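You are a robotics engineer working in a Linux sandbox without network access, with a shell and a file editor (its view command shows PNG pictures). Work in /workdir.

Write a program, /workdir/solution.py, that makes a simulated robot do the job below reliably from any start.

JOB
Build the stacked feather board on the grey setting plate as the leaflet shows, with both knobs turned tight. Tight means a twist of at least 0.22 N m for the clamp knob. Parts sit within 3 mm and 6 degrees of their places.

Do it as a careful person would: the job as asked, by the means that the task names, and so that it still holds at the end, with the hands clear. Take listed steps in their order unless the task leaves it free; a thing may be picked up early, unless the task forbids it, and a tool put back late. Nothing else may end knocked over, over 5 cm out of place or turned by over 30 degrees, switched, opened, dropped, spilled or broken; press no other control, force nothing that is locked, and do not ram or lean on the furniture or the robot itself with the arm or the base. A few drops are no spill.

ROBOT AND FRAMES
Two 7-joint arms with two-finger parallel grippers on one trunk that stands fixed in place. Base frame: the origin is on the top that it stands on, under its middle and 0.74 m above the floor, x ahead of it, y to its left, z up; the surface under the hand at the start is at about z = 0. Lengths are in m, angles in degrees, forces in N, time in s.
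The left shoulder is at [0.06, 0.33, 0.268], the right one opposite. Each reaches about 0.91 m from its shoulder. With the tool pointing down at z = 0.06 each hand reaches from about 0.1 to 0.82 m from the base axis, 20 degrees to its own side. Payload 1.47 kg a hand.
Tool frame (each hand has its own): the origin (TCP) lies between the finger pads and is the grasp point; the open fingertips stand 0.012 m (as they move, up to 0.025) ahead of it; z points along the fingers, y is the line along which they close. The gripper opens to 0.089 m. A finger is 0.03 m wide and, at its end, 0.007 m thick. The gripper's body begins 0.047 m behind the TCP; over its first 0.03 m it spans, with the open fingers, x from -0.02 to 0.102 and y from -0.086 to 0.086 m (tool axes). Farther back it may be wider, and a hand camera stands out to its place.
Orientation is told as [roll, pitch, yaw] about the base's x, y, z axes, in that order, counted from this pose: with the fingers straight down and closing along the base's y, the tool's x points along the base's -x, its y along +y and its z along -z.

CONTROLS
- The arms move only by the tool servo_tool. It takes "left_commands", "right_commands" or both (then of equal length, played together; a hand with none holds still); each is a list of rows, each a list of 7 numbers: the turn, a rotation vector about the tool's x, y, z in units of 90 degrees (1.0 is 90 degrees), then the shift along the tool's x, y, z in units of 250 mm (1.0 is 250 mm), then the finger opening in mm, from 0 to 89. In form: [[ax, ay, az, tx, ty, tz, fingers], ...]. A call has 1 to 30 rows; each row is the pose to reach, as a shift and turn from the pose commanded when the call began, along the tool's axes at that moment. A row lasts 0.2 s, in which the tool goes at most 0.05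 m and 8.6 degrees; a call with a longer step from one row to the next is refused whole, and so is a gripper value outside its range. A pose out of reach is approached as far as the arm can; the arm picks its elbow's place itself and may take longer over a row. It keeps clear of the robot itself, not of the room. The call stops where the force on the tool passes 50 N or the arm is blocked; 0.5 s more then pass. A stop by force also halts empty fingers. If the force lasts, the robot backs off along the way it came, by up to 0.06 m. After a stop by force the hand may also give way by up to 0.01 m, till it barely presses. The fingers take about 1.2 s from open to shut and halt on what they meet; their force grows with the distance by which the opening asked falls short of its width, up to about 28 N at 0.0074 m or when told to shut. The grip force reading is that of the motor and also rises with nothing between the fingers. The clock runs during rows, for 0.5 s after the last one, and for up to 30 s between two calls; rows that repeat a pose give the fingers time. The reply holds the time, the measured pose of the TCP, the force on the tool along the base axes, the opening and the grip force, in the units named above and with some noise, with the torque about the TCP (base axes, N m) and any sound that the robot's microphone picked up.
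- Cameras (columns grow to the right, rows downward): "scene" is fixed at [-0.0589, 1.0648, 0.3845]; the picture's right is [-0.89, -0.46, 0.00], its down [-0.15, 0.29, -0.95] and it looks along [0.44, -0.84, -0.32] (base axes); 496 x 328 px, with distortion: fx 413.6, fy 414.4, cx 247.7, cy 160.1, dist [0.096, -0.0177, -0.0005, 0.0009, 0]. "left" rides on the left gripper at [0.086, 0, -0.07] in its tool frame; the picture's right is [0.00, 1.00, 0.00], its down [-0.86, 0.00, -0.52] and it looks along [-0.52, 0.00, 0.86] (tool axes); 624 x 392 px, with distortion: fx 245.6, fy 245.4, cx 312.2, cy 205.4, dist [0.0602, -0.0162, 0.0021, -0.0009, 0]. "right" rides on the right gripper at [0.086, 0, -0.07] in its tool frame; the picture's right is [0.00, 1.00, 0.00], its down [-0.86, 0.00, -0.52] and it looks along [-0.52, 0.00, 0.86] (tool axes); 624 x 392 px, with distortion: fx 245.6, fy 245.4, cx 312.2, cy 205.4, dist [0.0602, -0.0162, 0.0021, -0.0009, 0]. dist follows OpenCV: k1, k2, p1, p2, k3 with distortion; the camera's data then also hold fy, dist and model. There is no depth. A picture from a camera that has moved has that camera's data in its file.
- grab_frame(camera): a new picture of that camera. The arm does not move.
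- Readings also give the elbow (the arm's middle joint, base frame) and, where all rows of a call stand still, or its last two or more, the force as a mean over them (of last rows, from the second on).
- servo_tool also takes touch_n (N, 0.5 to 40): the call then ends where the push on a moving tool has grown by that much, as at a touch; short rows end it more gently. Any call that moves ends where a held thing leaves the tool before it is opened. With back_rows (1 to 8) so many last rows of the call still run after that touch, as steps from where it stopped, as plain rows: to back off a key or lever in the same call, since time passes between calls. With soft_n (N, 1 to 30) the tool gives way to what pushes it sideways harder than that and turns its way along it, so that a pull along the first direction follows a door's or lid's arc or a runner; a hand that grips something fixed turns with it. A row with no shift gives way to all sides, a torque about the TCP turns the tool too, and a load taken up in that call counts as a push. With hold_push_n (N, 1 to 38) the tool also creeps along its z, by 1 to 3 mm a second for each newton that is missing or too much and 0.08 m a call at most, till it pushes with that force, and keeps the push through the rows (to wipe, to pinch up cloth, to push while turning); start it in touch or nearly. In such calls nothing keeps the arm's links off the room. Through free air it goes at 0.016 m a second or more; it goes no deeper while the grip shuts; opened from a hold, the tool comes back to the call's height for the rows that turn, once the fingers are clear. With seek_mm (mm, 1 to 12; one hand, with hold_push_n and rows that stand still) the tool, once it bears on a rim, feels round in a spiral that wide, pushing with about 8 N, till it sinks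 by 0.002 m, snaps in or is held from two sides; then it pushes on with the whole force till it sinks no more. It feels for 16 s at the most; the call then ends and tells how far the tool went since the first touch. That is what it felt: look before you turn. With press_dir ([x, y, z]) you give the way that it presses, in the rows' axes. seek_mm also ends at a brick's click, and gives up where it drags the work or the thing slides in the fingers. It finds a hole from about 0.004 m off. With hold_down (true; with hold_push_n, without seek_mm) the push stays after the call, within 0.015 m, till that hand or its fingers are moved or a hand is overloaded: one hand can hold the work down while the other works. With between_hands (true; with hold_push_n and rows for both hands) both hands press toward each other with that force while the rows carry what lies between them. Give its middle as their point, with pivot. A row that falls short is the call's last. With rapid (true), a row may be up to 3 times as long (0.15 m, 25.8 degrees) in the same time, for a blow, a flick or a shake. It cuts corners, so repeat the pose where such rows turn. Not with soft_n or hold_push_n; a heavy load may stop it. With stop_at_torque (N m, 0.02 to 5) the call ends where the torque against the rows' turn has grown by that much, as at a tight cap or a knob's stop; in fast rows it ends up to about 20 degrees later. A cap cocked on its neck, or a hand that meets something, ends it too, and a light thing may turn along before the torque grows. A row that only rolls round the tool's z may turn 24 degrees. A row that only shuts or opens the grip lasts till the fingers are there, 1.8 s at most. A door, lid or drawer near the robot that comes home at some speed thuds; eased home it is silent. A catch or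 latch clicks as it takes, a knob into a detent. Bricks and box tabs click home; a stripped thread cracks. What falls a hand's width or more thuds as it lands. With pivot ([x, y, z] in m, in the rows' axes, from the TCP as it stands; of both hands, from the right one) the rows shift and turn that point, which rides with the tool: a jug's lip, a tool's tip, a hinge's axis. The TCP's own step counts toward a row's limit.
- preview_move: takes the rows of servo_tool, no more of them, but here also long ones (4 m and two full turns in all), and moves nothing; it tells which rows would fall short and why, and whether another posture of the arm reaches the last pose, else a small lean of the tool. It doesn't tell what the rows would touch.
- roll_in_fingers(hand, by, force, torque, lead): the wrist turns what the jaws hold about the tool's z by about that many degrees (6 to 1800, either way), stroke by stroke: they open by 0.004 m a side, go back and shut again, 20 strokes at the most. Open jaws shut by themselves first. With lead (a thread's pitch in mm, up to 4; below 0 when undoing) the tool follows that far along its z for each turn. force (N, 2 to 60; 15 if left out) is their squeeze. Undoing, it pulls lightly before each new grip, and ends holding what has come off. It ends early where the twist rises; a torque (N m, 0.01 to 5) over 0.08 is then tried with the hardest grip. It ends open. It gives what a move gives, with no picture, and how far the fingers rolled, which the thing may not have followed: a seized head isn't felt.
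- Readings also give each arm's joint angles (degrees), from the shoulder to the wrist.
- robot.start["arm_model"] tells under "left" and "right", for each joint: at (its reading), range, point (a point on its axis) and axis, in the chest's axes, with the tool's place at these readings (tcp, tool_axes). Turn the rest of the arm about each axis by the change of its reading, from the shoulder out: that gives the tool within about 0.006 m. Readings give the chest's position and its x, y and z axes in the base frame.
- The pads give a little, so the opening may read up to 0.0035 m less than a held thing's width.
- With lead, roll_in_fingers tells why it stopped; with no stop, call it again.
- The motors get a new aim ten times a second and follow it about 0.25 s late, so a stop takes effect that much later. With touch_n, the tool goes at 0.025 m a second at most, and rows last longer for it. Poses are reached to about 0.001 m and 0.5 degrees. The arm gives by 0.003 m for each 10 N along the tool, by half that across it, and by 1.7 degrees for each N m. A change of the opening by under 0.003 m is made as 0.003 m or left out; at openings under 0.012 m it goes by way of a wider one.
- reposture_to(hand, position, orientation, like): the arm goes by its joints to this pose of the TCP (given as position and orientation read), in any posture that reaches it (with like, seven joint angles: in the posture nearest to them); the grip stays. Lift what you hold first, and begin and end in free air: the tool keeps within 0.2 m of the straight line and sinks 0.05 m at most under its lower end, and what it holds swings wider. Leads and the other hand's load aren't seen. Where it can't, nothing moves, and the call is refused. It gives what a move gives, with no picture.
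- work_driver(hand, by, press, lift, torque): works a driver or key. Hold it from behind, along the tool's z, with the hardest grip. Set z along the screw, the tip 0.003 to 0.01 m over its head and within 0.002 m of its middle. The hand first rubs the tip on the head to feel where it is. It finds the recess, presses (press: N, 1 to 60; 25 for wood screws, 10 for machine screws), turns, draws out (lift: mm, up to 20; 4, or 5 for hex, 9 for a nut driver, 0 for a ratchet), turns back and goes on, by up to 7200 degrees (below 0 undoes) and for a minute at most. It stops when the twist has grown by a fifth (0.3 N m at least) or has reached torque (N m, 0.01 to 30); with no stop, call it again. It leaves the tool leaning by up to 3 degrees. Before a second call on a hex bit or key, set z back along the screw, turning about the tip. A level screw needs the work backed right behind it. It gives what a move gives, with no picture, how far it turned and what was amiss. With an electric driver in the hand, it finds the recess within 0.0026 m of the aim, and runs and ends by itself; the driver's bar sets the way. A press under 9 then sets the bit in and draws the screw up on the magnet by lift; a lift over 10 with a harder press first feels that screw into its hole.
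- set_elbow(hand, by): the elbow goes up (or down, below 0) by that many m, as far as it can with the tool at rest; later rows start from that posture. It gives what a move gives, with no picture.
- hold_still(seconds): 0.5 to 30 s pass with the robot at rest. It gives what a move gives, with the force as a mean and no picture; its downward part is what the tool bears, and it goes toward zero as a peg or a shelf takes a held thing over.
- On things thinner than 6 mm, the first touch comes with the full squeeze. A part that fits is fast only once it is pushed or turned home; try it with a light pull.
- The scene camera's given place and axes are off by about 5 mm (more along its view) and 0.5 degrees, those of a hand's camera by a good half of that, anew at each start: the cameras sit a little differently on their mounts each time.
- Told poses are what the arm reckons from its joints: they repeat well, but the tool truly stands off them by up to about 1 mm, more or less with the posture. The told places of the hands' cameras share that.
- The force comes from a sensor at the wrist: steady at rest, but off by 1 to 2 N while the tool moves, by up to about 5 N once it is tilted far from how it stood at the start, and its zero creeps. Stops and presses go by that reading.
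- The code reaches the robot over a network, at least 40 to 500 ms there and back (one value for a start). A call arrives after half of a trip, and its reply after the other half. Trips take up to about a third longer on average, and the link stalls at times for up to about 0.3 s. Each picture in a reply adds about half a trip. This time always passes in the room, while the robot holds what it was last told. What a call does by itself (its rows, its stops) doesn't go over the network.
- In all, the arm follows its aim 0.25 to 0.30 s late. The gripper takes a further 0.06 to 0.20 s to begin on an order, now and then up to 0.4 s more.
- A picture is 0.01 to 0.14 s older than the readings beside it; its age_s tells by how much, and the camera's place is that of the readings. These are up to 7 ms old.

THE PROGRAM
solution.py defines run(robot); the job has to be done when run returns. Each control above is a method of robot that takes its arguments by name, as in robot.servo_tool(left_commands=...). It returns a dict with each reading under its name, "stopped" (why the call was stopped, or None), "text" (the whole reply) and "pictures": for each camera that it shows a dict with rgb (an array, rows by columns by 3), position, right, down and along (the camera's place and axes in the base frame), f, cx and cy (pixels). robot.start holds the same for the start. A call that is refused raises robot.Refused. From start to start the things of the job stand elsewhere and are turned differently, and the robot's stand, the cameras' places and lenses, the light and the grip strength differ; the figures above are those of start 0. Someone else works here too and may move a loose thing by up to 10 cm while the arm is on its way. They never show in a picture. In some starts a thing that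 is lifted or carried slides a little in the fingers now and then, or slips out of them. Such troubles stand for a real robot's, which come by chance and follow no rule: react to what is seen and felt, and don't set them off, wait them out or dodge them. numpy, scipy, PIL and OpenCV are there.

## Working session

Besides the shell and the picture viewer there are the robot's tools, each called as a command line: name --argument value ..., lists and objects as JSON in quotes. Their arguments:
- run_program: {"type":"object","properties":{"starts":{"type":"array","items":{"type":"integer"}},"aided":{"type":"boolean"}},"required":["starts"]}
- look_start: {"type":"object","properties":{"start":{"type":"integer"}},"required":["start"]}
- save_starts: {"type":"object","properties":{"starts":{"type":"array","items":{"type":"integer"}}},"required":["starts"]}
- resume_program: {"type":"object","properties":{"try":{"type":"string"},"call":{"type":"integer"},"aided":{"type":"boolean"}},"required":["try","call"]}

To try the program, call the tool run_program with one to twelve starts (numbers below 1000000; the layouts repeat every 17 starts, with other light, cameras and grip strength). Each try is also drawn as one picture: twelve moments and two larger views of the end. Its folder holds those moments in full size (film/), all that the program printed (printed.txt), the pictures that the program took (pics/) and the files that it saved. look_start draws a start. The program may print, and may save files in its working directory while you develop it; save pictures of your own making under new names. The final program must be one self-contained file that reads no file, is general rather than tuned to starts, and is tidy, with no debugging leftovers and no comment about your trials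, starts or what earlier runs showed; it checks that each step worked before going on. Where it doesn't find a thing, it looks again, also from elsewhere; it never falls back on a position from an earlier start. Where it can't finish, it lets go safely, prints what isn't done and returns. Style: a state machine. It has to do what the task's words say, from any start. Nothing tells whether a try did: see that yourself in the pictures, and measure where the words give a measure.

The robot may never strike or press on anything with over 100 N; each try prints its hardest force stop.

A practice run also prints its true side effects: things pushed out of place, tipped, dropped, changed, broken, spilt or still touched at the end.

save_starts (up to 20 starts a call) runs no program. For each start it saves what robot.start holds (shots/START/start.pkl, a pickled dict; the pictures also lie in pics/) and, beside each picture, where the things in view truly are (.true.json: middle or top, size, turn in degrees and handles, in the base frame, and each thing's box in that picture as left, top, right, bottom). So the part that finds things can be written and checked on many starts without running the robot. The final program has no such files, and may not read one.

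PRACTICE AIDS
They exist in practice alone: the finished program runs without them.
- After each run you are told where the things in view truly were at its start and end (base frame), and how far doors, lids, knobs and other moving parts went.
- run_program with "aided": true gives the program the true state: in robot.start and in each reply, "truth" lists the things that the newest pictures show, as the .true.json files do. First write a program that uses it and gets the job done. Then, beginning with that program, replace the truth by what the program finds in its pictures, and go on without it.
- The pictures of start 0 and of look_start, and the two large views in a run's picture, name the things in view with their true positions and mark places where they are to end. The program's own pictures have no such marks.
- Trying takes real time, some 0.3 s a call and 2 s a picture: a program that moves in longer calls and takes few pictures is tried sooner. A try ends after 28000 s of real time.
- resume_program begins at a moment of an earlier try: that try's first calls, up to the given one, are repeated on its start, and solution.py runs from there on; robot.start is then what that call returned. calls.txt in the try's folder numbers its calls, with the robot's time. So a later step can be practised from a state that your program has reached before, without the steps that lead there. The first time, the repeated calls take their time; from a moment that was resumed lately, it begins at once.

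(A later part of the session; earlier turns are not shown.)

```bash
cd /workdir && tail -c +28800 src/g_job.py; cat src/d_arm.py
```

```text
 arm.aim @ inv(hold.frame)
        arm.set_fingers(hold.opening)
        if self.plan.step in self.slack:
            arm.roll(-36 * round((yaw_of(start) - yaw_of(arm.aim) + 18) % 360 / 36 - 0.5))
            return self.screw
        print("  z %.1f" % (part.pose[2, 3] / MM))  #dbg
        arm.rise(self.plan.place.hover[2, 3])
        return self.check

    # ---- states: when something has gone wrong, and the end

    def recover(self):
        """Brings the hand up and looks; a part that it still holds is put back where it came from."""
        if not self.plan:
            return self.choose
        arm, part, hold, pick = self.plan[:4]
        debug_look(self, arm, "recover")  #dbg
        if self.in_hand is not None and not self.holding():
            self.lose(part, arm.pose)
            self.in_hand = None
        if self.in_hand is None and arm.opening < hold.width:
            arm.set_fingers(min(max(arm.gap + 10, hold.opening), 89))
        arm.rise(HOVER)
        if self.in_hand is None:
            self.bench.update(arm.look(), arm.pose[:2, 3], 0.16)
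            return self.choose
        self.plan = self.plan._replace(place=pick, target=pick.goal @ inv(hold.frame), step=None)
        return self.carry

    def give_up(self):
        """Sets down what is still held, draws the hand clear and says what is left to do."""
        with contextlib.suppress(Fault, self.robot.Refused):
            if self.plan:
                arm = self.plan.arm
                if self.in_hand is not None and self.holding():
                    arm.feel(raised(arm.aim, -(arm.pose @ self.in_hand)[2, 3]), 3)
                arm.set_fingers(min(arm.gap + 12, 89))
                arm.rise(HOVER)
        print("Not done:", ", ".join(step.shape.name for step in STEPS if step not in self.placed or step in self.slack))

    def finish(self):
        for arm in self.crew:
            if arm not in self.parked:
                self.park(arm)
        print("The feather board is built.")


def run(robot):
    job = Job(robot)
    job.run(job.seek_plate)


# ------------------------------------------------------------------ keeping clear
# Things in the room are rounded boxes (see block); what moves is rows of balls: x, y, z, radius.

class Solids:
    def __init__(self, boxes):
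        frames = np.array([inv(T) for T, _, _ in boxes])
        self.turns, self.shifts = frames[:, :3, :3], frames[:, :3, 3:]
        self.halves = np.array([half for _, half, _ in boxes])[..., None]
        self.roundings = np.array([rounding for _, _, rounding in boxes])[:, None]

    def gaps(self, balls):
        outside = np.maximum(np.abs(self.turns @ balls[:, :3].T + self.shifts) - self.halves, 0)
        return (np.sqrt((outside ** 2).sum(1)) - self.roundings).min(0) - balls[:, 3]

    def gap(self, balls):
        return self.gaps(balls).min()


def carried(T, balls):
    return np.column_stack([apply(T, balls[:, :3]), balls[:, 3]])


@functools.lru_cache(None)
def hand_balls(opening):
    """The hand in the tool's frame at an opening in mm."""
    half, tip = opening / 2, tip_reach(opening) / MM
    balls = [(0, 0, -140, 42), (94, 0, -86, 20), (72, 0, -98, 14), (50, 0, -108, 14), (-45, 0, -105, 20)]
    for side in (1, -1):
        balls += [(x, side * (half + 3.5), tip - z, 3.5) for x in (-11.5, -6, 0, 6, 11.5) for z in (3.5, 9)]
        balls += [(x, side * (half + 6.5), tip - z, 6.5) for x in (-8.5, 0, 8.5) for z in (18.5, 28, 38)]
        balls += [(0, side * (half + 18), tip - 52, 18), (0, side * (36 + half * 0.7), -52, 19),
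                  (0, side * 24, -77, 32), (0, side * 22, -110, 38)]
    return np.array(balls) * MM


# ------------------------------------------------------------------ the arms

TRUNK = block(0, 0, 135, 0, 0, 270, 0, 38)


class Fault(Exception):
    """Something did not go as planned; the state machine decides what follows."""


class OutOfReach(Fault):
    """An arm cannot get where a plan wants it."""


class Chain:
    """An arm's kinematics."""

    MARGIN = np.array([10, 8, 10, 3, 10, 8, 7])

    def __init__(self, start, hand):
        model, chest = start["arm_model"][hand], np.array(start["chest position"])
        self.rest, self.limits = np.array(model["at"]), np.array(model["range"])
        self.points = np.array(model["point"]) + chest
        self.axes = np.array(model["axis"]) / norm(model["axis"])[:, None]
        self.tool = pose(model["tcp"] + chest,
                         Rotation.from_matrix(np.transpose(model["tool_axes"])).as_rotvec(degrees=True))
        self.base, self.wrist_sense = self.points[0, :2], np.sign(self.axes[6] @ self.tool[:3, 2])

    def forward(self, joints):
        """The tool's frame, and a point on each joint's axis and its direction."""
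        T, points, axes = np.eye(4), [], []
        for point, axis, angle in zip(self.points, self.axes, joints - self.rest):
            points.append(T[:3, :3] @ point + T[:3, 3])
            axes.append(T[:3, :3] @ axis)
            step = pose(turn=axis * angle)
            step[:3, 3] = point - step[:3, :3] @ point
            T = T @ step
        return T @ self.tool, np.array(points), np.array(axes)

    def follow(self, joints, goal, swing=None):
        """The nearest joint angles that reach the goal; swing tilts the elbow's axis by so many degrees."""
        for _ in range(30):
            T, points, axes = self.forward(joints)
            error = np.r_[goal[:3, 3] - T[:3, 3], 0.3 * np.radians(turn_of(goal @ inv(T)))]
            slope = np.vstack([np.cross(axes, T[:3, 3] - points).T, 0.3 * axes.T])
            if swing is not None:
                error = np.r_[error, 0.2 * (np.sin(np.radians(swing)) - axes[3, 2])]
                slope = np.vstack([slope, 0.2 * np.cross(axes, axes[3])[:, 2] * (np.arange(7) < 3)])
            if norm(error) < 3e-4:
                return joints
            step = np.degrees(slope.T @ np.linalg.solve(slope @ slope.T + 2e-4 * np.eye(len(error)), error))
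            joints = joints + step * min(1, 20 / np.abs(step).max())
        return None

    def posture(self, goal, swing):
        """Joint angles for the goal with the elbow up, or None."""
        wrist = apply(goal, (0, 0, -0.2))[:2] - self.base
        far = norm(wrist)
        if not 0.13 < far < 0.73:
            return None
        joints = np.array([np.degrees(np.arctan2(wrist[1], wrist[0])) * self.axes[0, 2],
                           130 * (far - 0.35), 0, 205 - 190 * far, 0, 45, 0])
        T, _, axes = self.forward(joints)
        joints[6] = np.degrees(np.arctan2(np.cross(T[:3, 0], goal[:3, 0]) @ axes[6], T[:3, 0] @ goal[:3, 0]))
        joints = self.follow(joints, goal, swing)
        if joints is not None:
            joints[::2] = wrap(joints[::2])
        return joints if self.allows(joints) else None

    def allows(self, joints):
        return joints is not None and np.all((joints > self.limits[:, 0] + self.MARGIN)
                                             & (joints < self.limits[:, 1] - self.MARGIN))

    def balls(self, joints):
        """The tool's frame, and the links from the shoulder to the wrist as balls."""
        T, points, axes = self.forward(joints)
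        forearm = axes[4] * (axes[4] @ (points[4] - points[3]))
        middles = [*np.linspace(points[1], points[2], 5), points[3],
                   *np.linspace(points[4] - forearm, points[4], 5), apply(T, (0, 0, -0.21))]
        return T, np.column_stack([middles, [0.07] * 6 + [0.055] * 6])

    def column(self, margin=0):
        """The arm's foot, with its flange."""
        x, y = self.base / MM
        return [block(x, y, 135, 0, 0, 270, 0, 52 + margin), block(x, y, 4, 0, 0, 0, 0, 30)] + [
            block(x, y, 4, 110, 44, 0, yaw, 5) for yaw in (0, 45, 90, 135)]


class Arm:
    """One arm: its latest readings, the pose it was told to take, and its ways of moving."""

    def __init__(self, robot, hand):
        self.robot, self.hand = robot, hand
        self.chain = Chain(robot.start, hand)
        self.read(robot.start)
        self.aim, self.opening = self.pose, 89.0
        self.told_mount = inv(self.pose) @ camera_frame(robot.start["pictures"][hand])
        self.mount = self.told_mount.copy()

    def read(self, reply):
        def value(name):
            return np.array(reply[f"{self.hand}_{name}"], float)

        turn = Rotation.from_euler("xyz", value("orientation"), degrees=True).as_rotvec(degrees=True)
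        self.pose = pose(value("position"), turn) @ DOWN
        self.joints, self.gap, self.moment = value("joint angles"), value("opening") / MM, value("moment")
        self.force = value("mean force" if f"{self.hand}_mean force" in reply else "ft_force")
        self.stopped, self.text = reply["stopped"], reply.get("text", "")

    def view_of(self, picture):
        tool = camera_frame(picture) @ inv(self.told_mount)
        tool[:3, 3] = self.pose[:3, 3]
        return View(picture, tool, self.mount, self.gap)

    def look(self):
        return self.view_of(self.robot.grab_frame(camera=self.hand)["pictures"][self.hand])

    def rows(self, poses):
        steps = [inv(self.aim) @ T for T in poses]
        return {self.hand + "_commands": [np.r_[turn_of(step) / 90, step[:3, 3] / 0.25, self.opening].tolist()
                                          for step in steps]}

    def servo(self, poses, **options):
        self.read(self.robot.servo_tool(**self.rows(poses), **options))
        off = inv(poses[-1]) @ self.pose
        short = norm(off[:3, 3]) > 0.005 or norm(turn_of(off)) > 4
        self.aim = self.pose if self.stopped or short or "hold_push_n" in options else poses[-1]
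        if short and not self.stopped and "hold_push_n" not in options:
            print(self.text[-300:])  #dbg
            raise OutOfReach(f"the {self.hand} hand fell short")

    def line(self, goal, step):
        change = inv(self.aim) @ goal
        shift, turn = change[:3, 3], turn_of(change)
        count = int(np.ceil(max(norm(shift) / step, norm(turn) / 7, 1)))
        return [self.aim @ pose(shift * k / count, turn * k / count) for k in range(1, count + 1)]

    def glide(self, goal, step=0.02):
        """Goes straight to the goal through free air."""
        poses = self.line(goal, step)
        for first in range(0, len(poses), 30):
            self.servo(poses[first:first + 30])
            if self.stopped:
                raise Fault(f"the {self.hand} hand was stopped ({self.stopped})")

    def rise(self, height):
        self.glide(raised(self.aim, max(height - self.aim[2, 3], 0)))

    def feel(self, goal, force, step=0.004):
        """Goes straight toward the goal till it meets something; says whether it did."""
        way = [self.aim] + self.line(goal, 0.0002)
        self.servo(self.line(goal, max(step, norm(goal[:3, 3] - self.aim[:3, 3]) / 29)), touch_n=force)
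        if self.stopped and "row's line" in self.stopped:
            self.aim = min(way, key=lambda T: norm(T[:3, 3] - self.pose[:3, 3]))
        return bool(self.stopped)

    def miss(self, goal, point):
        """How far a point of the tool's frame lies from where the goal would have it."""
        return apply(self.pose, point) - apply(goal, point)

    def settle(self, goal, point, tolerance):
        """Comes down to the goal from a little above, again and again, till the point is where it should be."""
        for attempt in range(8):
            aim = goal if attempt == 0 else pose(-0.5 * self.miss(goal, point)) @ self.aim
            self.servo([raised(aim, height * MM) for height in (5, 5, 3.3, 1.6, 0)])
            if norm(self.miss(goal, point)[:2]) < tolerance:
                break

    def twist(self, axis, angle, step, lead, **options):
        """Turns clockwise about an upright axis, sinking by `lead` for each turn."""
        self.servo([flat(*axis, -lead * a / 360, -a) @ flat(*-axis) @ self.aim
                    for a in np.linspace(0, angle, int(np.ceil(angle / step)) + 1)[1:]], **options)

    def roll(self, angle):
        """Rolls the empty hand about its own axis."""
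        self.servo([self.aim @ pose(turn=(0, 0, a)) for a in np.linspace(0, angle, int(abs(angle) / 20) + 2)[1:]])

    def can_glide(self, goal):
        return "fall short" not in self.robot.preview_move(**self.rows(self.line(goal, 0.03)))["text"]

    def set_fingers(self, opening):
        self.opening = float(opening)
        self.servo([self.aim] * 2)

    def reposture(self, joints, goal):
        angles = Rotation.from_matrix((goal @ DOWN)[:3, :3]).as_euler("xyz", degrees=True)
        try:
            self.read(self.robot.reposture_to(hand=self.hand, position=goal[:3, 3].tolist(),
                                              orientation=angles.tolist(), like=joints.tolist()))
        except self.robot.Refused as refusal:
            raise OutOfReach(f"the {self.hand} arm cannot go there ({refusal})") from refusal
        self.aim = self.pose if self.stopped else goal
        if self.stopped:
            raise Fault(f"the {self.hand} arm was stopped ({self.stopped})")
```

```bash
cd /workdir && cat src/c_vision.py src/e_bench.py
```

```text
# ------------------------------------------------------------------ pictures

def camera_frame(picture):
    T = np.eye(4)
    axes = np.column_stack([picture["right"], picture["down"], picture["along"]])
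    T[:3, :3] = Rotation.from_matrix(axes).as_matrix()
    T[:3, 3] = picture["position"]
    return T


class View:
    """A picture of a hand's camera, with the tool's pose and a mask of what is hidden in it."""

    def __init__(self, picture, tool, mount, opening):
        self.rgb = picture["rgb"].astype(np.float32)
        self.focal = np.array([picture["f"], picture["fy"]])
        self.centre = np.array([picture["cx"], picture["cy"]])
        self.dist = picture["dist"]
        self.tool, self.mount = tool, mount
        self.hidden = np.ones(self.rgb.shape[:2], np.uint8)
        self.hidden[3:-3, 3:-3] = 0
        self.hide([apply(tool, box) for box in finger_boxes(opening)], 3)

    @property
    def camera(self):
        return self.tool @ self.mount

    def tint(self):
        return against_wood(self.rgb)

    def pixels(self, points):
        """Where points given in the camera's frame show; those far outside the view go off the picture."""
        depth = np.maximum(points[..., 2], 0.003)
        x, y = np.clip(points[..., 0] / depth, -1.9, 1.9), np.clip(points[..., 1] / depth, -1.5, 1.5)
        k1, k2, p1, p2, k3 = self.dist
        r2 = x * x + y * y
        k = 1 + r2 * (k1 + r2 * (k2 + r2 * k3))
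        return np.stack([x * k + 2 * p1 * x * y + p2 * (r2 + 2 * x * x),
                         y * k + 2 * p2 * x * y + p1 * (r2 + 2 * y * y)], -1) * self.focal + self.centre

    def project(self, points):
        return self.pixels(apply(inv(self.camera), points))

    def colours(self, pixels):
        grid = pixels.astype(np.float32)
        return np.maximum(cv2.remap(self.rgb, grid[..., 0], grid[..., 1], cv2.INTER_CUBIC), 0)

    def shows(self, pixels):
        rows, columns = self.hidden.shape
        return self.hidden[np.clip(pixels[..., 1].round(), 0, rows - 1).astype(int),
                           np.clip(pixels[..., 0].round(), 0, columns - 1).astype(int)] == 0

    def hide(self, solids, margin):
        """Masks what lies behind convex solids, each given by its corners."""
        for corners in solids:
            hull = cv2.convexHull(self.project(corners).round().astype(np.int32))
            cv2.fillConvexPoly(self.hidden, hull, 1)
            cv2.polylines(self.hidden, [hull], True, 1, 2 * margin)

    def without(self, solids, margin=3):
        view = copy.copy(self)
        view.hidden = self.hidden.copy()
        view.hide(solids, margin)
        return view


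# ------------------------------------------------------------------ fitting edges

def trace_edges(view, in_camera, edges, reach):
    """Searches across each edge sample for the place where the face's colour ends.

    Returns the pixels found, the search directions, which samples are in sight and which were found."""
    points = apply(in_camera, edges[:, :3])
    outward = edges[:, 3:] @ in_camera[:3, :3].T
    at = view.pixels(points)
    along = view.pixels(points + 1e-4 * np.cross(in_camera[:3, 2], outward)) - at
    along /= np.maximum(norm(along), 1e-9)[:, None]
    across = np.column_stack([along[:, 1], -along[:, 0]])
    across *= np.sign(((view.pixels(points + 1e-4 * outward) - at) * across).sum(1))[:, None]
    seen = view.shows(at - reach * across) & view.shows(at + reach * across)
    if seen.sum() < 5:
        return at, across, seen, np.zeros_like(seen)
    steps = np.arange(-reach - 3, reach + 3.1, 0.5)
    line = at[:, None] + across[:, None] * steps[:, None]
    profile = sum(view.colours(line + k * along[:, None]) for k in (-1, 0, 1)) / 3
    change = norm(profile[:, 7:-3] - profile[:, 3:-7])
    inner, steps = np.log(profile[:, :-10] + 8), steps[5:-5]
    face = np.median(inner[seen, max(0, len(steps) // 2 - 3)], axis=0)
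    merit = np.sqrt(change) * np.exp(-0.5 * (norm(inner - face) / 0.45) ** 2 - 0.5 * (steps / reach) ** 2)
    row, i = np.arange(len(at)), merit[:, 1:-1].argmax(1) + 1
    for _ in range(3):
        i = np.clip(i + (change[row, i + 1] > change[row, i]) - (change[row, i - 1] > change[row, i]),
                    1, len(steps) - 2)
    before, peak, after = change[row, i - 1], change[row, i], change[row, i + 1]
    offset = steps[i] + 0.25 * np.clip((before - after) / np.minimum(before - 2 * peak + after, -1e-6), -2, 2)
    return at + across * offset[:, None], across, seen, seen & (peak > 9) & (np.abs(offset) < reach)


def align(sightings, place, count, reaches):
    """Finds the `count` unknowns, each of unit spread, that lay edge models on their pictures.

    sightings are pairs of a view and edges; place(x) gives for each the model's frame in the camera's.
    Returns the unknowns, the share of the edge in sight and the share of that which matches."""
    x = np.zeros(count)
    for reach in reaches:
        traced = [trace_edges(view, T, edges, reach) for (view, edges), T in zip(sightings, place(x))]

        def misfit(y):
            return np.concatenate([((view.pixels(apply(T, edges[found, :3])) - at[found]) * across[found]).sum(1)
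                                   for (view, edges), T, (at, across, _, found)
                                   in zip(sightings, place(y), traced)])

        for _ in range(3):
            error = misfit(x)
            slope = np.column_stack([(misfit(x + 0.01 * e) - error) / 0.01 for e in np.eye(count)])
            weight = 1 / (1 + (error / (0.2 * reach)) ** 2) ** 1.5 / 0.6 ** 2
            x = x - np.linalg.solve(slope.T @ (slope * weight[:, None]) + np.eye(count),
                                    slope.T @ (weight * error) + x)
    seen = np.concatenate([t[2] for t in traced])
    return x, seen.mean(), (np.abs(misfit(x)) < 0.7).sum() / max(seen.sum(), 8)


Fit = collections.namedtuple("Fit", "pose seen match")


def fit(sightings, guess, spread, reaches=(5, 3, 2, 1.5), axes=np.eye(4)):
    """Refines a pose; spread says how far it may be off along (mm) and about (degrees) axes that ride with it."""
    spread = np.array(spread, float)
    free = np.flatnonzero(spread)
    to_cameras = [inv(view.camera) for view, _ in sightings]

    def moved(x):
        change = np.zeros(6)
        change[free] = x * spread[free]
        return guess @ axes @ pose(change[:3] * MM, change[3:]) @ inv(axes)

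    x, seen, match = align(sightings, lambda y: [T @ moved(y) for T in to_cameras], len(free), reaches)
    return Fit(moved(x), seen, match)


def facing(view, T, edges):
    """Which edge samples of a part at T lie on a side that is turned toward the camera."""
    return ((apply(inv(T), view.camera[:3, 3]) - edges[:, :3]) * edges[:, 3:]).sum(1) > 0


def silhouette(view, shape, T):
    """The edges along which a held part stands out.

    Those of a feather's head or a spacer are the far ones of its top and the near ones above its lead-in."""
    if shape is KNOB:
        return [KNOB_RING]
    if shape not in (FEATHER, SPACER):
        return [shape.edges]
    top, low = (rim(shape.outline, z, 0.6) for z in (shape.height / MM, 1.6 * (shape is FEATHER)))
    head, near = (top[:, 1] > 0) | (shape is SPACER), facing(view, T, top)
    return [top[head & ~near], low[head & near]]


def has_slid(view, shape, in_hand):
    """Whether a held part hangs markedly lower or more aslant than it was taken."""
    T = view.tool @ in_hand
    found = fit([(view, edges) for edges in silhouette(view, shape, T)], T,
                (3, 1, 0, 0, 0, 0) if shape is KNOB else (3, 1, 4, 0, 4, 0), (12, 8, 5, 3, 2.5, 2), inv(in_hand))
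    change = inv(T) @ found.pose
    print("   slide", in_hand[:3, :3] @ change[:3, 3] / MM, "%.1f %.2f" % (tilt_of(change), found.match))  #dbg
    return norm(change[:3, 3]) > 0.0033 or tilt_of(change) > 3.3 or found.match < 0.35


# ------------------------------------------------------------------ finding parts on the table

def between(value, low, high, soft):
    return np.clip(np.minimum(value - low, high - value) / soft + 0.5, 0, 1)


def colour_range(*bounds):
    """A test of how well tints lie within bounds, each given as low, high and softness."""
    return lambda *tint: np.prod([between(value, *bound) for value, bound in zip(tint, bounds)], axis=0)


WOOD = colour_range((-0.7, 0.3, 0.01), (-0.06, 0.06, 0.01), (-0.09, 0.09, 0.01))
PAPER = colour_range((-0.25, 2, 0.01), (0.06, 0.3, 0.01), (0.1, 0.45, 0.01))
GREY = colour_range((-1.2, -0.1, 0.2), (0.03, 0.4, 0.05), (0.13, 0.5, 0.08))
BLACK = colour_range((-5, -0.8, 0.3), (-0.1, 0.4, 0.1))
LOOKS = {  # a part's colour, and the least stencil score and edge match at which it counts as found
    PLATE: (GREY, 0.75, 0.5),
    BAR: (colour_range((-0.4, 0.8, 0.15), (0.03, 0.3, 0.05), (0.13, 0.45, 0.08)), 0.6, 0.6),
    BODY: (colour_range((-5, 5, 1), (0.42, 3, 0.2), (0.0, 0.45, 0.1)), 0.33, 0.55),
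    FEATHER: (colour_range((0.08, 0.9, 0.14), (0.04, 0.2, 0.05), (0.0, 0.18, 0.05)), 0.33, 0.86),
    SPACER: (colour_range((-0.15, 0.8, 0.2), (0.06, 0.3, 0.05), (0.16, 0.45, 0.08)), 0.33, 0.75),
    KNOB: (lambda *tint: np.maximum(BLACK(*tint), GREY(*tint)), 0.33, 0.55),
}


def tints(rgb):
    """Lightness, green over red and blue over green, as logarithms."""
    log = np.log(rgb + 4)
    return np.stack([log.mean(-1), log[..., 1] - log[..., 0], log[..., 2] - log[..., 1]], -1)


def against_wood(rgb):
    """The picture's tints less those of the bare table near each pixel."""
    tint = tints(cv2.GaussianBlur(rgb, (0, 0), 0.6))
    small = cv2.resize(tint, None, fx=0.25, fy=0.25, interpolation=cv2.INTER_AREA)
    warmth = -small[..., 1] - small[..., 2]
    lit = (small[..., 0] > 3.9) & (warmth < 0.85)
    usual = np.median(small[lit & (warmth >= np.percentile(warmth[lit], 93) - 0.1)], axis=0)
    bare = ((np.abs(small[..., 1] - usual[1]) < 0.065) & (np.abs(small[..., 2] - usual[2]) < 0.08)
            & (small[..., 0] > usual[0] - 0.7)).astype(np.float32)
    total, weight = 1e-5 * usual, 1e-5
    for width, share in ((7, 1), (25, 0.03)):
        total = total + share * cv2.GaussianBlur(small * bare[..., None], (0, 0), width)
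        weight = weight + share * cv2.GaussianBlur(bare, (0, 0), width)[..., None]
    return tint - cv2.resize((total / weight).astype(np.float32), tint.shape[1::-1])


def plan_view(view, image, cells):
    """The image's values at a grid of places, and which of them are in sight."""
    pixels = view.project(cells).astype(np.float32)
    return cv2.remap(image.astype(np.float32), pixels[..., 0], pixels[..., 1], cv2.INTER_LINEAR), view.shows(pixels)


def grid(low, high, height, grain):
    xs, ys = (np.arange(a, b, grain) for a, b in zip(low, high))
    return np.stack(np.meshgrid(xs, ys, [height]), -1)[:, :, 0]


@functools.lru_cache(None)
def stencil(shape, yaw):
    """Weights that reward the part's colour on its top face and punish it just outside."""
    size = int(shape.radius / shape.grain) + 5
    face = np.zeros((2 * size + 1,) * 2, np.uint8)
    for k, outline in enumerate([shape.outline] + (shape.holes if shape is not PLATE else [])):
        corners = apply(flat(0, 0, 0, yaw), lift(outline, 0))[:, :2] / shape.grain + size
        cv2.fillPoly(face, [(corners * 16).round().astype(np.int32)], int(k == 0), shift=4)
    ring = cv2.dilate(face, np.ones((3, 3), np.uint8), iterations=3) - face
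    return ((4 if shape is LEAFLET else 1) * face / face.sum() - ring / ring.sum()).astype(np.float32)


def best_places(image, cells, shape, least):
    """Where the shape's stencil suits a plan view: pairs of pose and score, the best first."""
    best, best_yaw = np.zeros_like(image), np.zeros_like(image)
    for yaw in shape.yaws:
        score = cv2.filter2D(image, -1, stencil(shape, yaw), borderType=cv2.BORDER_CONSTANT)
        best_yaw[score > best] = yaw
        best = np.maximum(best, score)
    peaks = np.argwhere((best > least) & (best == ndimage.maximum_filter(best, int(shape.radius / shape.grain))))
    return [(flat(*cells[row, column, :2], 0, best_yaw[row, column]), best[row, column])
            for row, column in sorted(peaks, key=lambda cell: -best[tuple(cell)])[:20]]


def detect(view, shape, middle, span):
    """The upright parts of one shape on the table within `span` of `middle`: pairs of pose and match."""
    colour, least_score, least_match = LOOKS[shape]
    cells = grid(middle - span - shape.radius, middle + span + shape.radius, shape.height, shape.grain)
    image, visible = plan_view(view, colour(*np.moveaxis(view.tint, -1, 0)), cells)
    spread, found = (3, 3, 0, 0, 0, 5 if shape.period else 0), []
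    for guess, _ in best_places(image * visible, cells, shape, least_score):
        guesses = [guess] + [guess @ flat(0, y * MM, 0, 180) for y in (-6, 3) if shape is BODY]
        result = max((fit([(view, shape.edges)], T, spread, (5, 3, 2, 1.5)) for T in guesses), key=lambda f: f.match)
        if result.seen > 0.85 and result.match > least_match and all(
                apart(result.pose, T) > 0.6 * shape.radius for T, _ in found):
            found.append((result.pose, result.match))
    return found


# ------------------------------------------------------------------ the bench

class Part:
    def __init__(self, shape, T):
        self.shape, self.pose = shape, T

    def boxes(self):
        return [(self.pose @ T, half, rounding) for T, half, rounding in self.shape.bulk]


def corners_of(box):
    T, half, rounding = box
    return apply(T, np.array(list(itertools.product((-1, 1), repeat=3))) * (half + rounding))


def ahead_of(view):
    """The middle of the patch of table that a view shows best."""
    camera = view.camera
    return camera[:2, 3] + 0.8 * camera[2, 3] * camera[:2, 2]


def find_plate(views):
    found = [pair for view in views for pair in detect(view, PLATE, ahead_of(view), 0.3)]
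    return max(found, key=lambda pair: pair[1])[0] if found else None


def plate_edges(view, T):
    """The plate's edges that stand out from this side: its far rim, the groove and the screws at its corners."""
    outer = rim(PLATE.outline, 18, 3)
    return np.vstack([outer[~facing(view, T, outer)], rim(PLATE.holes[0], 18, 3, True),
                      *[rim(screw, 18.7, 1.2, True) for screw in PLATE.holes[1:]]])


def calibrate(views, plate):
    """A camera's place on its hand and the plate's pose, from views of the plate all round."""
    def unknowns(x):
        return (views[0].mount @ pose(x[:3] * [3, 3, 5] * MM, x[3:6] * 0.4),
                plate @ flat(x[6] * 4 * MM, x[7] * 4 * MM, 0, x[8]))

    def place(x):
        mount, T = unknowns(x)
        return [inv(view.tool @ mount) @ T for view in views]

    x, _, match = align([(view, plate_edges(view, plate)) for view in views], place, 9, (12, 8, 5, 3, 2, 1.5))
    return *unknowns(x), match


class Bench:
    """What is known of the bench: bare table, things to keep clear of, and the loose parts."""

    def __init__(self, views, plate):
        self.plate = Part(PLATE, plate)
        self.cells = grid((0, -0.9), (0.85, 1.1), 0, LEAFLET.grain)
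        seen, wood, paper = np.zeros((3, *self.cells.shape[:2]), np.float32)
        for view in views:
            near = norm(self.cells - view.camera[:3, 3]) < 0.6
            for total, colour in ((wood, WOOD), (paper, PAPER)):
                value, visible = plan_view(view, colour(*np.moveaxis(view.tint, -1, 0)), self.cells)
                total += value * (visible & near)
            seen += visible & near
        patches = ndimage.label(ndimage.binary_opening(wood > 0.7, iterations=2))[0]
        self.bare = np.isin(patches, np.flatnonzero(np.bincount(patches.ravel()) > 1500)) & (patches > 0)
        self.fixtures, self.loose, self.built = self.plate.boxes(), [], []
        self.add_wall_and_leaflets(paper > 0.5)
        self.gather(views, (BAR, BODY))
        self.add_foreign_things((seen > 0) & (wood < 0.7), paper > 0.5)
        self.gather(views, (FEATHER, SPACER, KNOB))

    def add_wall_and_leaflets(self, paper):
        rear = self.cells[0, self.bare.sum(0) > 8, 0].max()
        self.fixtures.append(block(rear / MM + 500, 0, 0, 1000, 4000, 2000))
        for T, _ in best_places((~self.bare * (0.95 + 0.05 * paper)).astype(np.float32), self.cells, LEAFLET, 3):
            if (self.plate.pose[0, 3] + 0.1 < T[0, 3] < rear - 0.1
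                    and paper[norm(self.cells - apply(T, (0, 0.05, 0))) < 0.15].mean() > 0.1):
                self.fixtures += Part(LEAFLET, T).boxes()

    def add_foreign_things(self, covered, paper):
        """Whatever else covers a long patch of the table is taken for a tall thing of another job."""
        table = np.zeros(covered.shape, np.uint8)
        cv2.fillConvexPoly(table, cv2.convexHull(np.argwhere(self.bare)[:, ::-1].astype(np.int32)), 1)
        covered &= ndimage.binary_erosion(table, iterations=3) & (self.cells[..., 0] > 0.14)
        known = Solids(self.fixtures + [box for part in self.loose for box in part.boxes()])
        covered[covered] = known.gaps(np.column_stack([self.cells[covered], np.zeros(covered.sum())])) > 0.025
        blobs, count = ndimage.label(ndimage.binary_opening(covered, iterations=2))
        for label in range(1, count + 1):
            places = self.cells[blobs == label][:, :2] / MM
            if np.ptp(places, axis=0).max() > 90:
                height = 270 if paper[blobs == label].mean() > 0.3 else 130
                self.fixtures += [block(*(band.min(0) + band.max(0)) / 2, 0, *np.ptp(band, axis=0), 2 * height, 0, 8)
                                  for band in np.array_split(places, 3)]

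    def is_open(self, T):
        """Whether a loose part could lie here: on the table, and not within something else."""
        return T[0, 3] > 0.03 and Solids(self.fixtures).gap(np.array([[*T[:2, 3], 0.01, 0]])) > 0.008

    def gather(self, views, shapes):
        """Takes, for each shape, the finds that the views agree on most."""
        for shape in shapes:
            finds = [pair for view in views for pair in detect(view, shape, ahead_of(view), 0.3)
                     if self.is_open(pair[0])]
            for _ in range(NEEDED[shape]):
                if finds:
                    best = max(finds, key=lambda pair: pair[1] + sum(
                        match for T, match in finds if apart(T, pair[0]) < 0.008
                        and abs(wrap(yaw_of(T) - yaw_of(pair[0]), shape.period or 1)) < 10))[0]
                    self.loose.append(Part(shape, best))
                    finds = [pair for pair in finds if apart(pair[0], best) > shape.radius * 0.8]

    def boxes(self, but=None):
        return self.fixtures + [box for part in self.loose + self.built if part is not but for box in part.boxes()]

    def masked(self, view, part, also=()):
        """The view less what is hidden by things that stand as high as the part's top, or higher."""
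        level = part.pose[2, 3] + part.shape.height - 0.002
        others = [corners_of(box) for other in {part, *self.loose, *self.built, *also} for box in other.boxes()
                  if other is not part or box[2] > 0 and part.shape is BAR]
        return view.without([corners for corners in others if corners[:, 2].max() > level], 1)

    def refit(self, view, part, spread, also=(), reaches=(5, 3, 2, 1.5)):
        """Fits a part where it is thought to be."""
        edges = plate_edges(view, part.pose) if part.shape is PLATE else part.shape.edges
        if part.shape is KNOB and part in self.built:
            edges = KNOB_RING
        return fit([(self.masked(view, part, also), edges)], part.pose, spread, reaches)

    def free_spots(self, part):
        """Places on the bare table with room around them for the part, the nearest to the plate first."""
        room = ndimage.distance_transform_edt(self.bare) * LEAFLET.grain
        spots = self.cells[::4, ::4][room[::4, ::4] > min(part.shape.radius, 0.05)]
        gaps = Solids(self.boxes(part)).gaps(np.column_stack([spots, np.zeros(len(spots))]))
        spots = spots[(gaps > part.shape.radius + 0.015) & (spots[:, 0] > 0.25)]
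        return spots[np.argsort(norm(spots - self.plate.pose[:3, 3]) + 0.3 * norm(spots - part.pose[:3, 3]))]

    def update(self, view, middle, span=0.13):
        """Brings the loose parts near `middle` up to date; returns those that the view shows."""
        shown = []
        for part in [part for part in self.loose if norm(part.pose[:2, 3] - middle) < span]:
            result = self.refit(view, part, (3, 3, 0, 0, 0, 4 if part.shape.period else 0), reaches=(7, 5, 3, 2, 1.5))
            print("   see", part.shape.name, part.pose[:2, 3], "d %.1f seen %.2f match %.2f" % (apart(result.pose, part.pose) / MM, result.seen, result.match)) if result.match < 0.6 and result.seen > 0.5 else 0  #dbg
            if result.seen > 0.5 and result.match > LOOKS[part.shape][2] - 0.08:
                part.pose = result.pose
                shown.append(part)
            elif result.seen > 0.85 and result.match < 0.45:
                self.loose.remove(part)
        for shape in NEEDED:
            if sum(part.shape is shape for part in shown + self.built) < NEEDED[shape]:
                for T, _ in detect(view, shape, middle, span):
                    if self.is_open(T) and all(apart(T, part.pose) > 0.012 for part in shown):
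                        self.loose = [part for part in self.loose if part in shown or part.shape is not shape
                                      or apart(T, part.pose) > shape.radius]
                        shown.append(Part(shape, T))
                        self.loose.append(shown[-1])
        return shown
```

```bash
cd /workdir && cat dev/testplan.py dev/lib.py dev/debug.py dev/testbench.py; cat lg
```

```text
# dry run of the planning over the 17 layouts
from lib import *
from multiprocessing import Pool
def debug_state(*a): pass
def one(s):
    t0=time.time(); d,arms,truth=survey(s); b=load(f'bench{s}.pkl'); out=[]
    class R(Fake): Refused=KeyError
    j=Job(R(d['start'])); j.plate=b['plate']; j.bench=B=Bench.__new__(Bench)
    B.plate=Part(PLATE,j.plate); B.cells=grid((0,-0.9),(0.85,1.1),0,LEAFLET.grain); B.bare=b['bare']; B.fixtures=b['fixtures']; B.loose=[Part(SN[n],T) for n,T in b['loose']]; B.built=[]
    j.crew=[a for a in j.arms if norm(a.chain.base-j.plate[:2,3])<0.7]; line=''; worst=0
    for _ in range(40):
        t1=time.time()
        try: st=j.choose()
        except Fault as e: out.append(f'   {e} {[h.round(3) for h in j.hints]}'); break
        worst=max(worst,time.time()-t1)
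        if st==j.finish: break
        if st!=j.approach: out.append(f'   {st.__name__}'); break
        p=j.plan; j.parked={a for a in j.arms if a is not p.arm}
        line+=(p.arm.hand[0] if p.step else p.arm.hand[0].upper())+'!'*int(p.pick.strained)+"'"*int(p.place.strained)
        if not p.step: out.append(f'   shift {p.part.shape.name} {p.part.pose[:2,3]} -> {p.target[:2,3]} lean {tilt_of(p.hold.frame):.0f} gap {p.pick.gap*1000:.0f}')
        p.part.pose=p.target
        if p.step: j.build_in(p.step,p.part)
    return s,line,out,time.time()-t0,worst,j.plate[1,3]
if __name__=='__main__':
    with Pool(2) as p:
        for s,line,out,t,w,y in p.imap(one,[int(a) for a in sys.argv[1:] if a!='-v'] or range(17)):
            print(s,'y%.2f'%y,line,round(t),round(w)); [print(o) for o in out if '-v' in sys.argv or 'shift' not in o]
import glob,pickle,json,time,sys
exec(''.join(open(f).read() for f in sorted(glob.glob('/workdir/src/[a-z]_*.py'))))
np.set_printoptions(precision=3,suppress=True,linewidth=170)
def load(f): return pickle.load(open(f,'rb'))
_a=np.radians(31.1); CAM=np.eye(4); CAM[:3,:3]=np.array([[0,1,0],[-np.cos(_a),0,-np.sin(_a)],[-np.sin(_a),0,np.cos(_a)]]).T; CAM[:3,3]=[0.086,0,-0.07]
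def mkview(p,g=88.8): return View(p,camera_frame(p)@inv(CAM),CAM,g)
OFF={'feather':(-0.008,-0.0115),'feather board body':(0,-0.007),'clamp knob':(0.002,0),'spacer':(0,0),'mitre bar':(0,0)}
SH={'feather':FEATHER,'feather board body':BODY,'clamp knob':KNOB,'spacer':SPACER,'mitre bar':BAR}
def true_pose(t): return flat(t['centre'][0],t['centre'][1],t['foot_top_z'][0],t['yaw'])@flat(-OFF[t['name']][0],-OFF[t['name']][1])
def overlay(v,items,k=2.0,crop=None,mask=False,gamma=1.0):
    im=v.rgb[...,::-1].copy()
    if mask: im[v.hidden>0]=im[v.hidden>0]*0.7+[40,0,40]
    im=cv2.resize((255*(im/255)**gamma).clip(0,255).astype(np.uint8),None,fx=k,fy=k,interpolation=cv2.INTER_CUBIC)
    for P,col in items:
        for u in v.project(P): cv2.circle(im,tuple(int(x) for x in ((u+0.5)*k-0.5)*16),12,col,-1,cv2.LINE_AA,4)
    if crop: im=im[int(crop[1]*k):int(crop[3]*k),int(crop[0]*k):int(crop[2]*k)]
    return im[::-1,::-1]
def sheet(ims,n,name='a'):
    ims=list(ims)
    while len(ims)%n: ims.append(ims[0]*0)
    cv2.imwrite(f'/workdir/v/{name}.png',np.vstack([np.hstack(ims[i:i+n]) for i in range(0,len(ims),n)]))
class Fake:
    def __init__(s,start): s.start=start
def survey(s):
    d=load(sorted(glob.glob(f'/workdir/runs/00[789]_start{s}/survey.pkl'))[-1])
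    arms={h:Arm(Fake(d['start']),h) for h in ('left','right')}
    truth={}
    for w in d['views']:
        arms[w['hand']].pose=w['pose']; w['view']=arms[w['hand']].view_of(w['pic'])
    for t in sum([w['truth'] or [] for w in d['views']],list(d['start'].get('truth',[]))):
        truth[(t['name'],tuple(np.round(t['centre'],3)))]=t
    return d,arms,list(truth.values())
SN={s.name:s for s in (PLATE,BAR,BODY,FEATHER,SPACER,KNOB)}
def views(run):
    L=load(glob.glob(f'/workdir/runs/{run}*/views.pkl')[0])
    for w in L:
        w['view']=View(dict(rgb=w['rgb'],f=w['focal'][0],fy=w['focal'][1],cx=w['centre'][0],cy=w['centre'][1],dist=w['dist']),w['tool'],w['mount'],w['gap'])
    return L
def show(w,k=1.25,crop=None,gamma=0.8,mask=False):
    sh=SN[w['shape']] if 'shape' in w else STEPS[w['step']].shape; it=[]
    if 'held' in w: it.append((apply(w['held'],sh.edges[:,:3]),(0,0,255)))
    elif w['in_hand'] is not None: it.append((apply(w['tool']@w['in_hand'],sh.edges[:,:3]),(0,255,255)))
    if 'base' in w: it.append((apply(w['base'],(BODY if sh is FEATHER else PLATE).edges[:,:3]),(255,0,0)))
    im=np.ascontiguousarray(overlay(w['view'],it,k,crop,mask,gamma)); cv2.putText(im,f"{w['tag']} s{w['step']} c{w['call']}",(5,15),0,0.5,(255,255,255)); return im
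def state(run,call):
    class U(pickle.Unpickler):
        def persistent_load(s,k): return None if k=='robot' else SN[k[6:]] if k.startswith('shape:') else globals()[k[6:]]
    return U(open(glob.glob(f'/workdir/runs/{run}*/state_{call}.pkl')[0],'rb')).load()[0]
def pic(run,pat,mount=None,gap=88):
    out=[]
    for f in sorted(glob.glob(f'/workdir/runs/{run}*/pics/{pat}.png')):
        p=json.load(open(f[:-4]+'.json')); p['rgb']=cv2.imread(f)[...,::-1]; out.append((f,mkview(p,gap)))
    return out
def benchmap(b,extra=(),k=700):
    im=np.full((int(0.85*k),int(1.7*k),3),255,np.uint8)
    px=lambda P: np.stack([(0.9-P[...,1])*k,(0.85-P[...,0])*k],-1).round().astype(np.int32)
    u=px(b.cells[b.bare]); ok=(u[:,0]>=0)&(u[:,0]<im.shape[1])&(u[:,1]>=0)&(u[:,1]<im.shape[0]); 
    for q in u[ok]: cv2.circle(im,tuple(map(int,q)),2,(190,220,235),-1)
    for boxes,col in ((b.fixtures,(0,0,255)),([x for p in b.loose for x in p.boxes()],(0,120,0)),([x for p in b.built for x in p.boxes()],(200,0,0))):
        for box in boxes: cv2.polylines(im,[cv2.convexHull(px(corners_of(box)))],True,col,1)
    for P in extra: cv2.circle(im,tuple(map(int,px(np.array(P)))),5,(255,0,255),2)
    return im


import pickle, os, sys, traceback
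np.set_printoptions(precision=2, suppress=True, linewidth=200)
CALLS = [0]; SAVED = []; STOP_AT = globals().get('STOP_AT')
SHAPES = {s.name: s for s in (PLATE, BAR, BODY, FEATHER, SPACER, KNOB)}
Shape.__reduce__ = lambda s: (shape_named, (s.name,))
def shape_named(n): return SHAPES[n]
class Counting:
    def __init__(s, r): s.r = r; s.start = r.start; s.Refused = r.Refused; s.last = r.start; s.truth = None
    def __getattr__(s, n):
        f = getattr(s.r, n)
        def g(**k):
            CALLS[0] += 1
            out = f(**k)
            if 't' in out: s.last = out
            if out.get('truth'): s.truth = out['truth']
            return out
        return g
class P(pickle.Pickler):
    def persistent_id(s, o):
        if isinstance(o, Counting): return 'robot'
        if isinstance(o, Shape): return 'shape:' + o.name
        if isinstance(o, type) and globals().get(o.__name__) is o and o.__module__ == Job.__module__: return 'class:' + o.__name__
def debug_state(job, state):
    n = state.__name__
    if n in ('choose', 'line_up', 'start_thread') or n.startswith('recover'):
        if n != 'line_up': print(f'[{n} call {CALLS[0]} t {job.robot.last["t"]:.0f}]')
        v = job.views; job.views = []
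        with open(f'state_{CALLS[0]}.pkl', 'wb') as f: P(f).dump((job, n, CALLS[0]))
        job.views = v
    if STOP_AT and n == 'choose' and len(job.placed) >= STOP_AT: raise SystemExit
def debug_save(job, view, tag, **more):
    SAVED.append(dict(tag=tag, call=CALLS[0], step=STEPS.index(job.step) if job.step else -1, rgb=view.rgb.astype(np.uint8), focal=view.focal, centre=view.centre, dist=view.dist, tool=view.tool, mount=view.mount.copy(), gap=job.plan.arm.gap if job.plan else 89,
        in_hand=job.in_hand, target=job.plan.target if job.plan else None, built=[(p.shape.name, p.pose) for p in job.bench.built], loose=[(p.shape.name, p.pose) for p in job.bench.loose], plate=job.plate, truth=job.robot.truth, **more))
def debug_look(job, arm, tag, **more):
    debug_save(job, arm.look(), tag, shape=job.plan.part.shape.name, **more)
def run(robot):
    robot = Counting(robot)
    sys.stdout = open('log.txt', 'w', buffering=1)
    try:
        if globals().get('RESUME'):
            class U(pickle.Unpickler):
                def persistent_load(s, k): return robot if k == 'robot' else SHAPES[k[6:]] if k.startswith('shape:') else globals()[k[6:]]
            import io, base64, zlib
            job, n, CALLS[0] = U(io.BytesIO(zlib.decompress(base64.b64decode(RESUME)))).load()
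            job.run(getattr(job, globals().get('RESUME_STATE') or n))
        else:
            job = Job(robot); job.run(job.seek_plate)
    except SystemExit: pass
    except Exception: traceback.print_exc(file=sys.stdout)
    pickle.dump(SAVED, open('views.pkl', 'wb'))
    sys.stdout = sys.__stdout__
from lib import *
from multiprocessing import Pool
def one(s):
    t0=time.time(); d,arms,truth=survey(s); out=[]
    plate=find_plate([w['view'] for w in d['views'][:3]])
    for h,a in arms.items():
        ws=[w for w in d['views'] if w['hand']==h]
        if any(w['tag']=='cal' for w in ws):
            M,T,m=calibrate([w['view'] for w in ws if apart(w['view'].camera,plate)<0.33],plate)
            out.append(f"{h} {(inv(CAM)@M)[:3,3]*1000} {turn_of(inv(CAM)@M)} {T[:2,3]*1000} {yaw_of(T):.2f} {m:.2f}")
            for w in ws: w['view'].mount=M
            a.mount=M; P=T
    b=Bench([w['view'] for w in d['views'] if w['tag']!='cal'],P)
    err=[]
    for p in b.loose:
        c=[(apart(p.pose,true_pose(t)),abs(wrap(yaw_of(p.pose)-t['yaw'],p.shape.period or 1))) for t in truth if SH.get(t['name']) is p.shape]
        e=min(c); err.append(e)
        if e[0]>0.006 or e[1]>5: out.append(f"   odd {p.shape.name} {p.pose[:2,3]} {e[0]:.3f} {e[1]:.0f}")
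    out.append(f"   n={len(b.loose)} median err {np.median(err,0)*[1000,1]} t={time.time()-t0:.0f}")
    im=np.zeros(b.cells.shape,np.uint8); im[b.bare]=(70,130,170)
    for z,col in ((0.005,(255,255,255)),(0.1,(0,0,255))):
        g=Solids(b.fixtures).gaps(np.column_stack([b.cells.reshape(-1,3)+[0,0,z],np.zeros(im.shape[0]*im.shape[1])])).reshape(im.shape[:2])<1e-4
        im[g&~ndimage.binary_erosion(g)]=col
    for p in b.loose:
        c=apply(p.pose,lift(p.shape.outline,0))[:,:2]; cv2.polylines(im,[((c-b.cells[0,0,:2])/0.005).round().astype(np.int32)],True,(0,255,0))
    pickle.dump(dict(fixtures=b.fixtures,loose=[(p.shape.name,p.pose) for p in b.loose],plate=P,bare=b.bare),open(f'bench{s}.pkl','wb'))
    return s,out,cv2.resize(im.transpose(1,0,2)[::-1,::-1],None,fx=0.9,fy=0.9,interpolation=cv2.INTER_NEAREST)
if __name__=='__main__':
    cv2.setNumThreads(1); ims=[]
    with Pool(2) as p:
        for s,out,im in p.imap(one,[int(a) for a in sys.argv[1:]] or range(17)):
            print(s,'\n'.join(out)); ims.append(im)
    sheet(ims,4)
#!/bin/bash
# lg RUN [grep -v patterns]
for d in /workdir/runs/$1*; do echo "== $d"; grep -v -e "^   see " -e "^   plate" ${2:+-E -e "$2"} $d/log.txt | sed 's/  */ /g; s/\[ /[/g' | cut -c1-${W:-140}; done
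```

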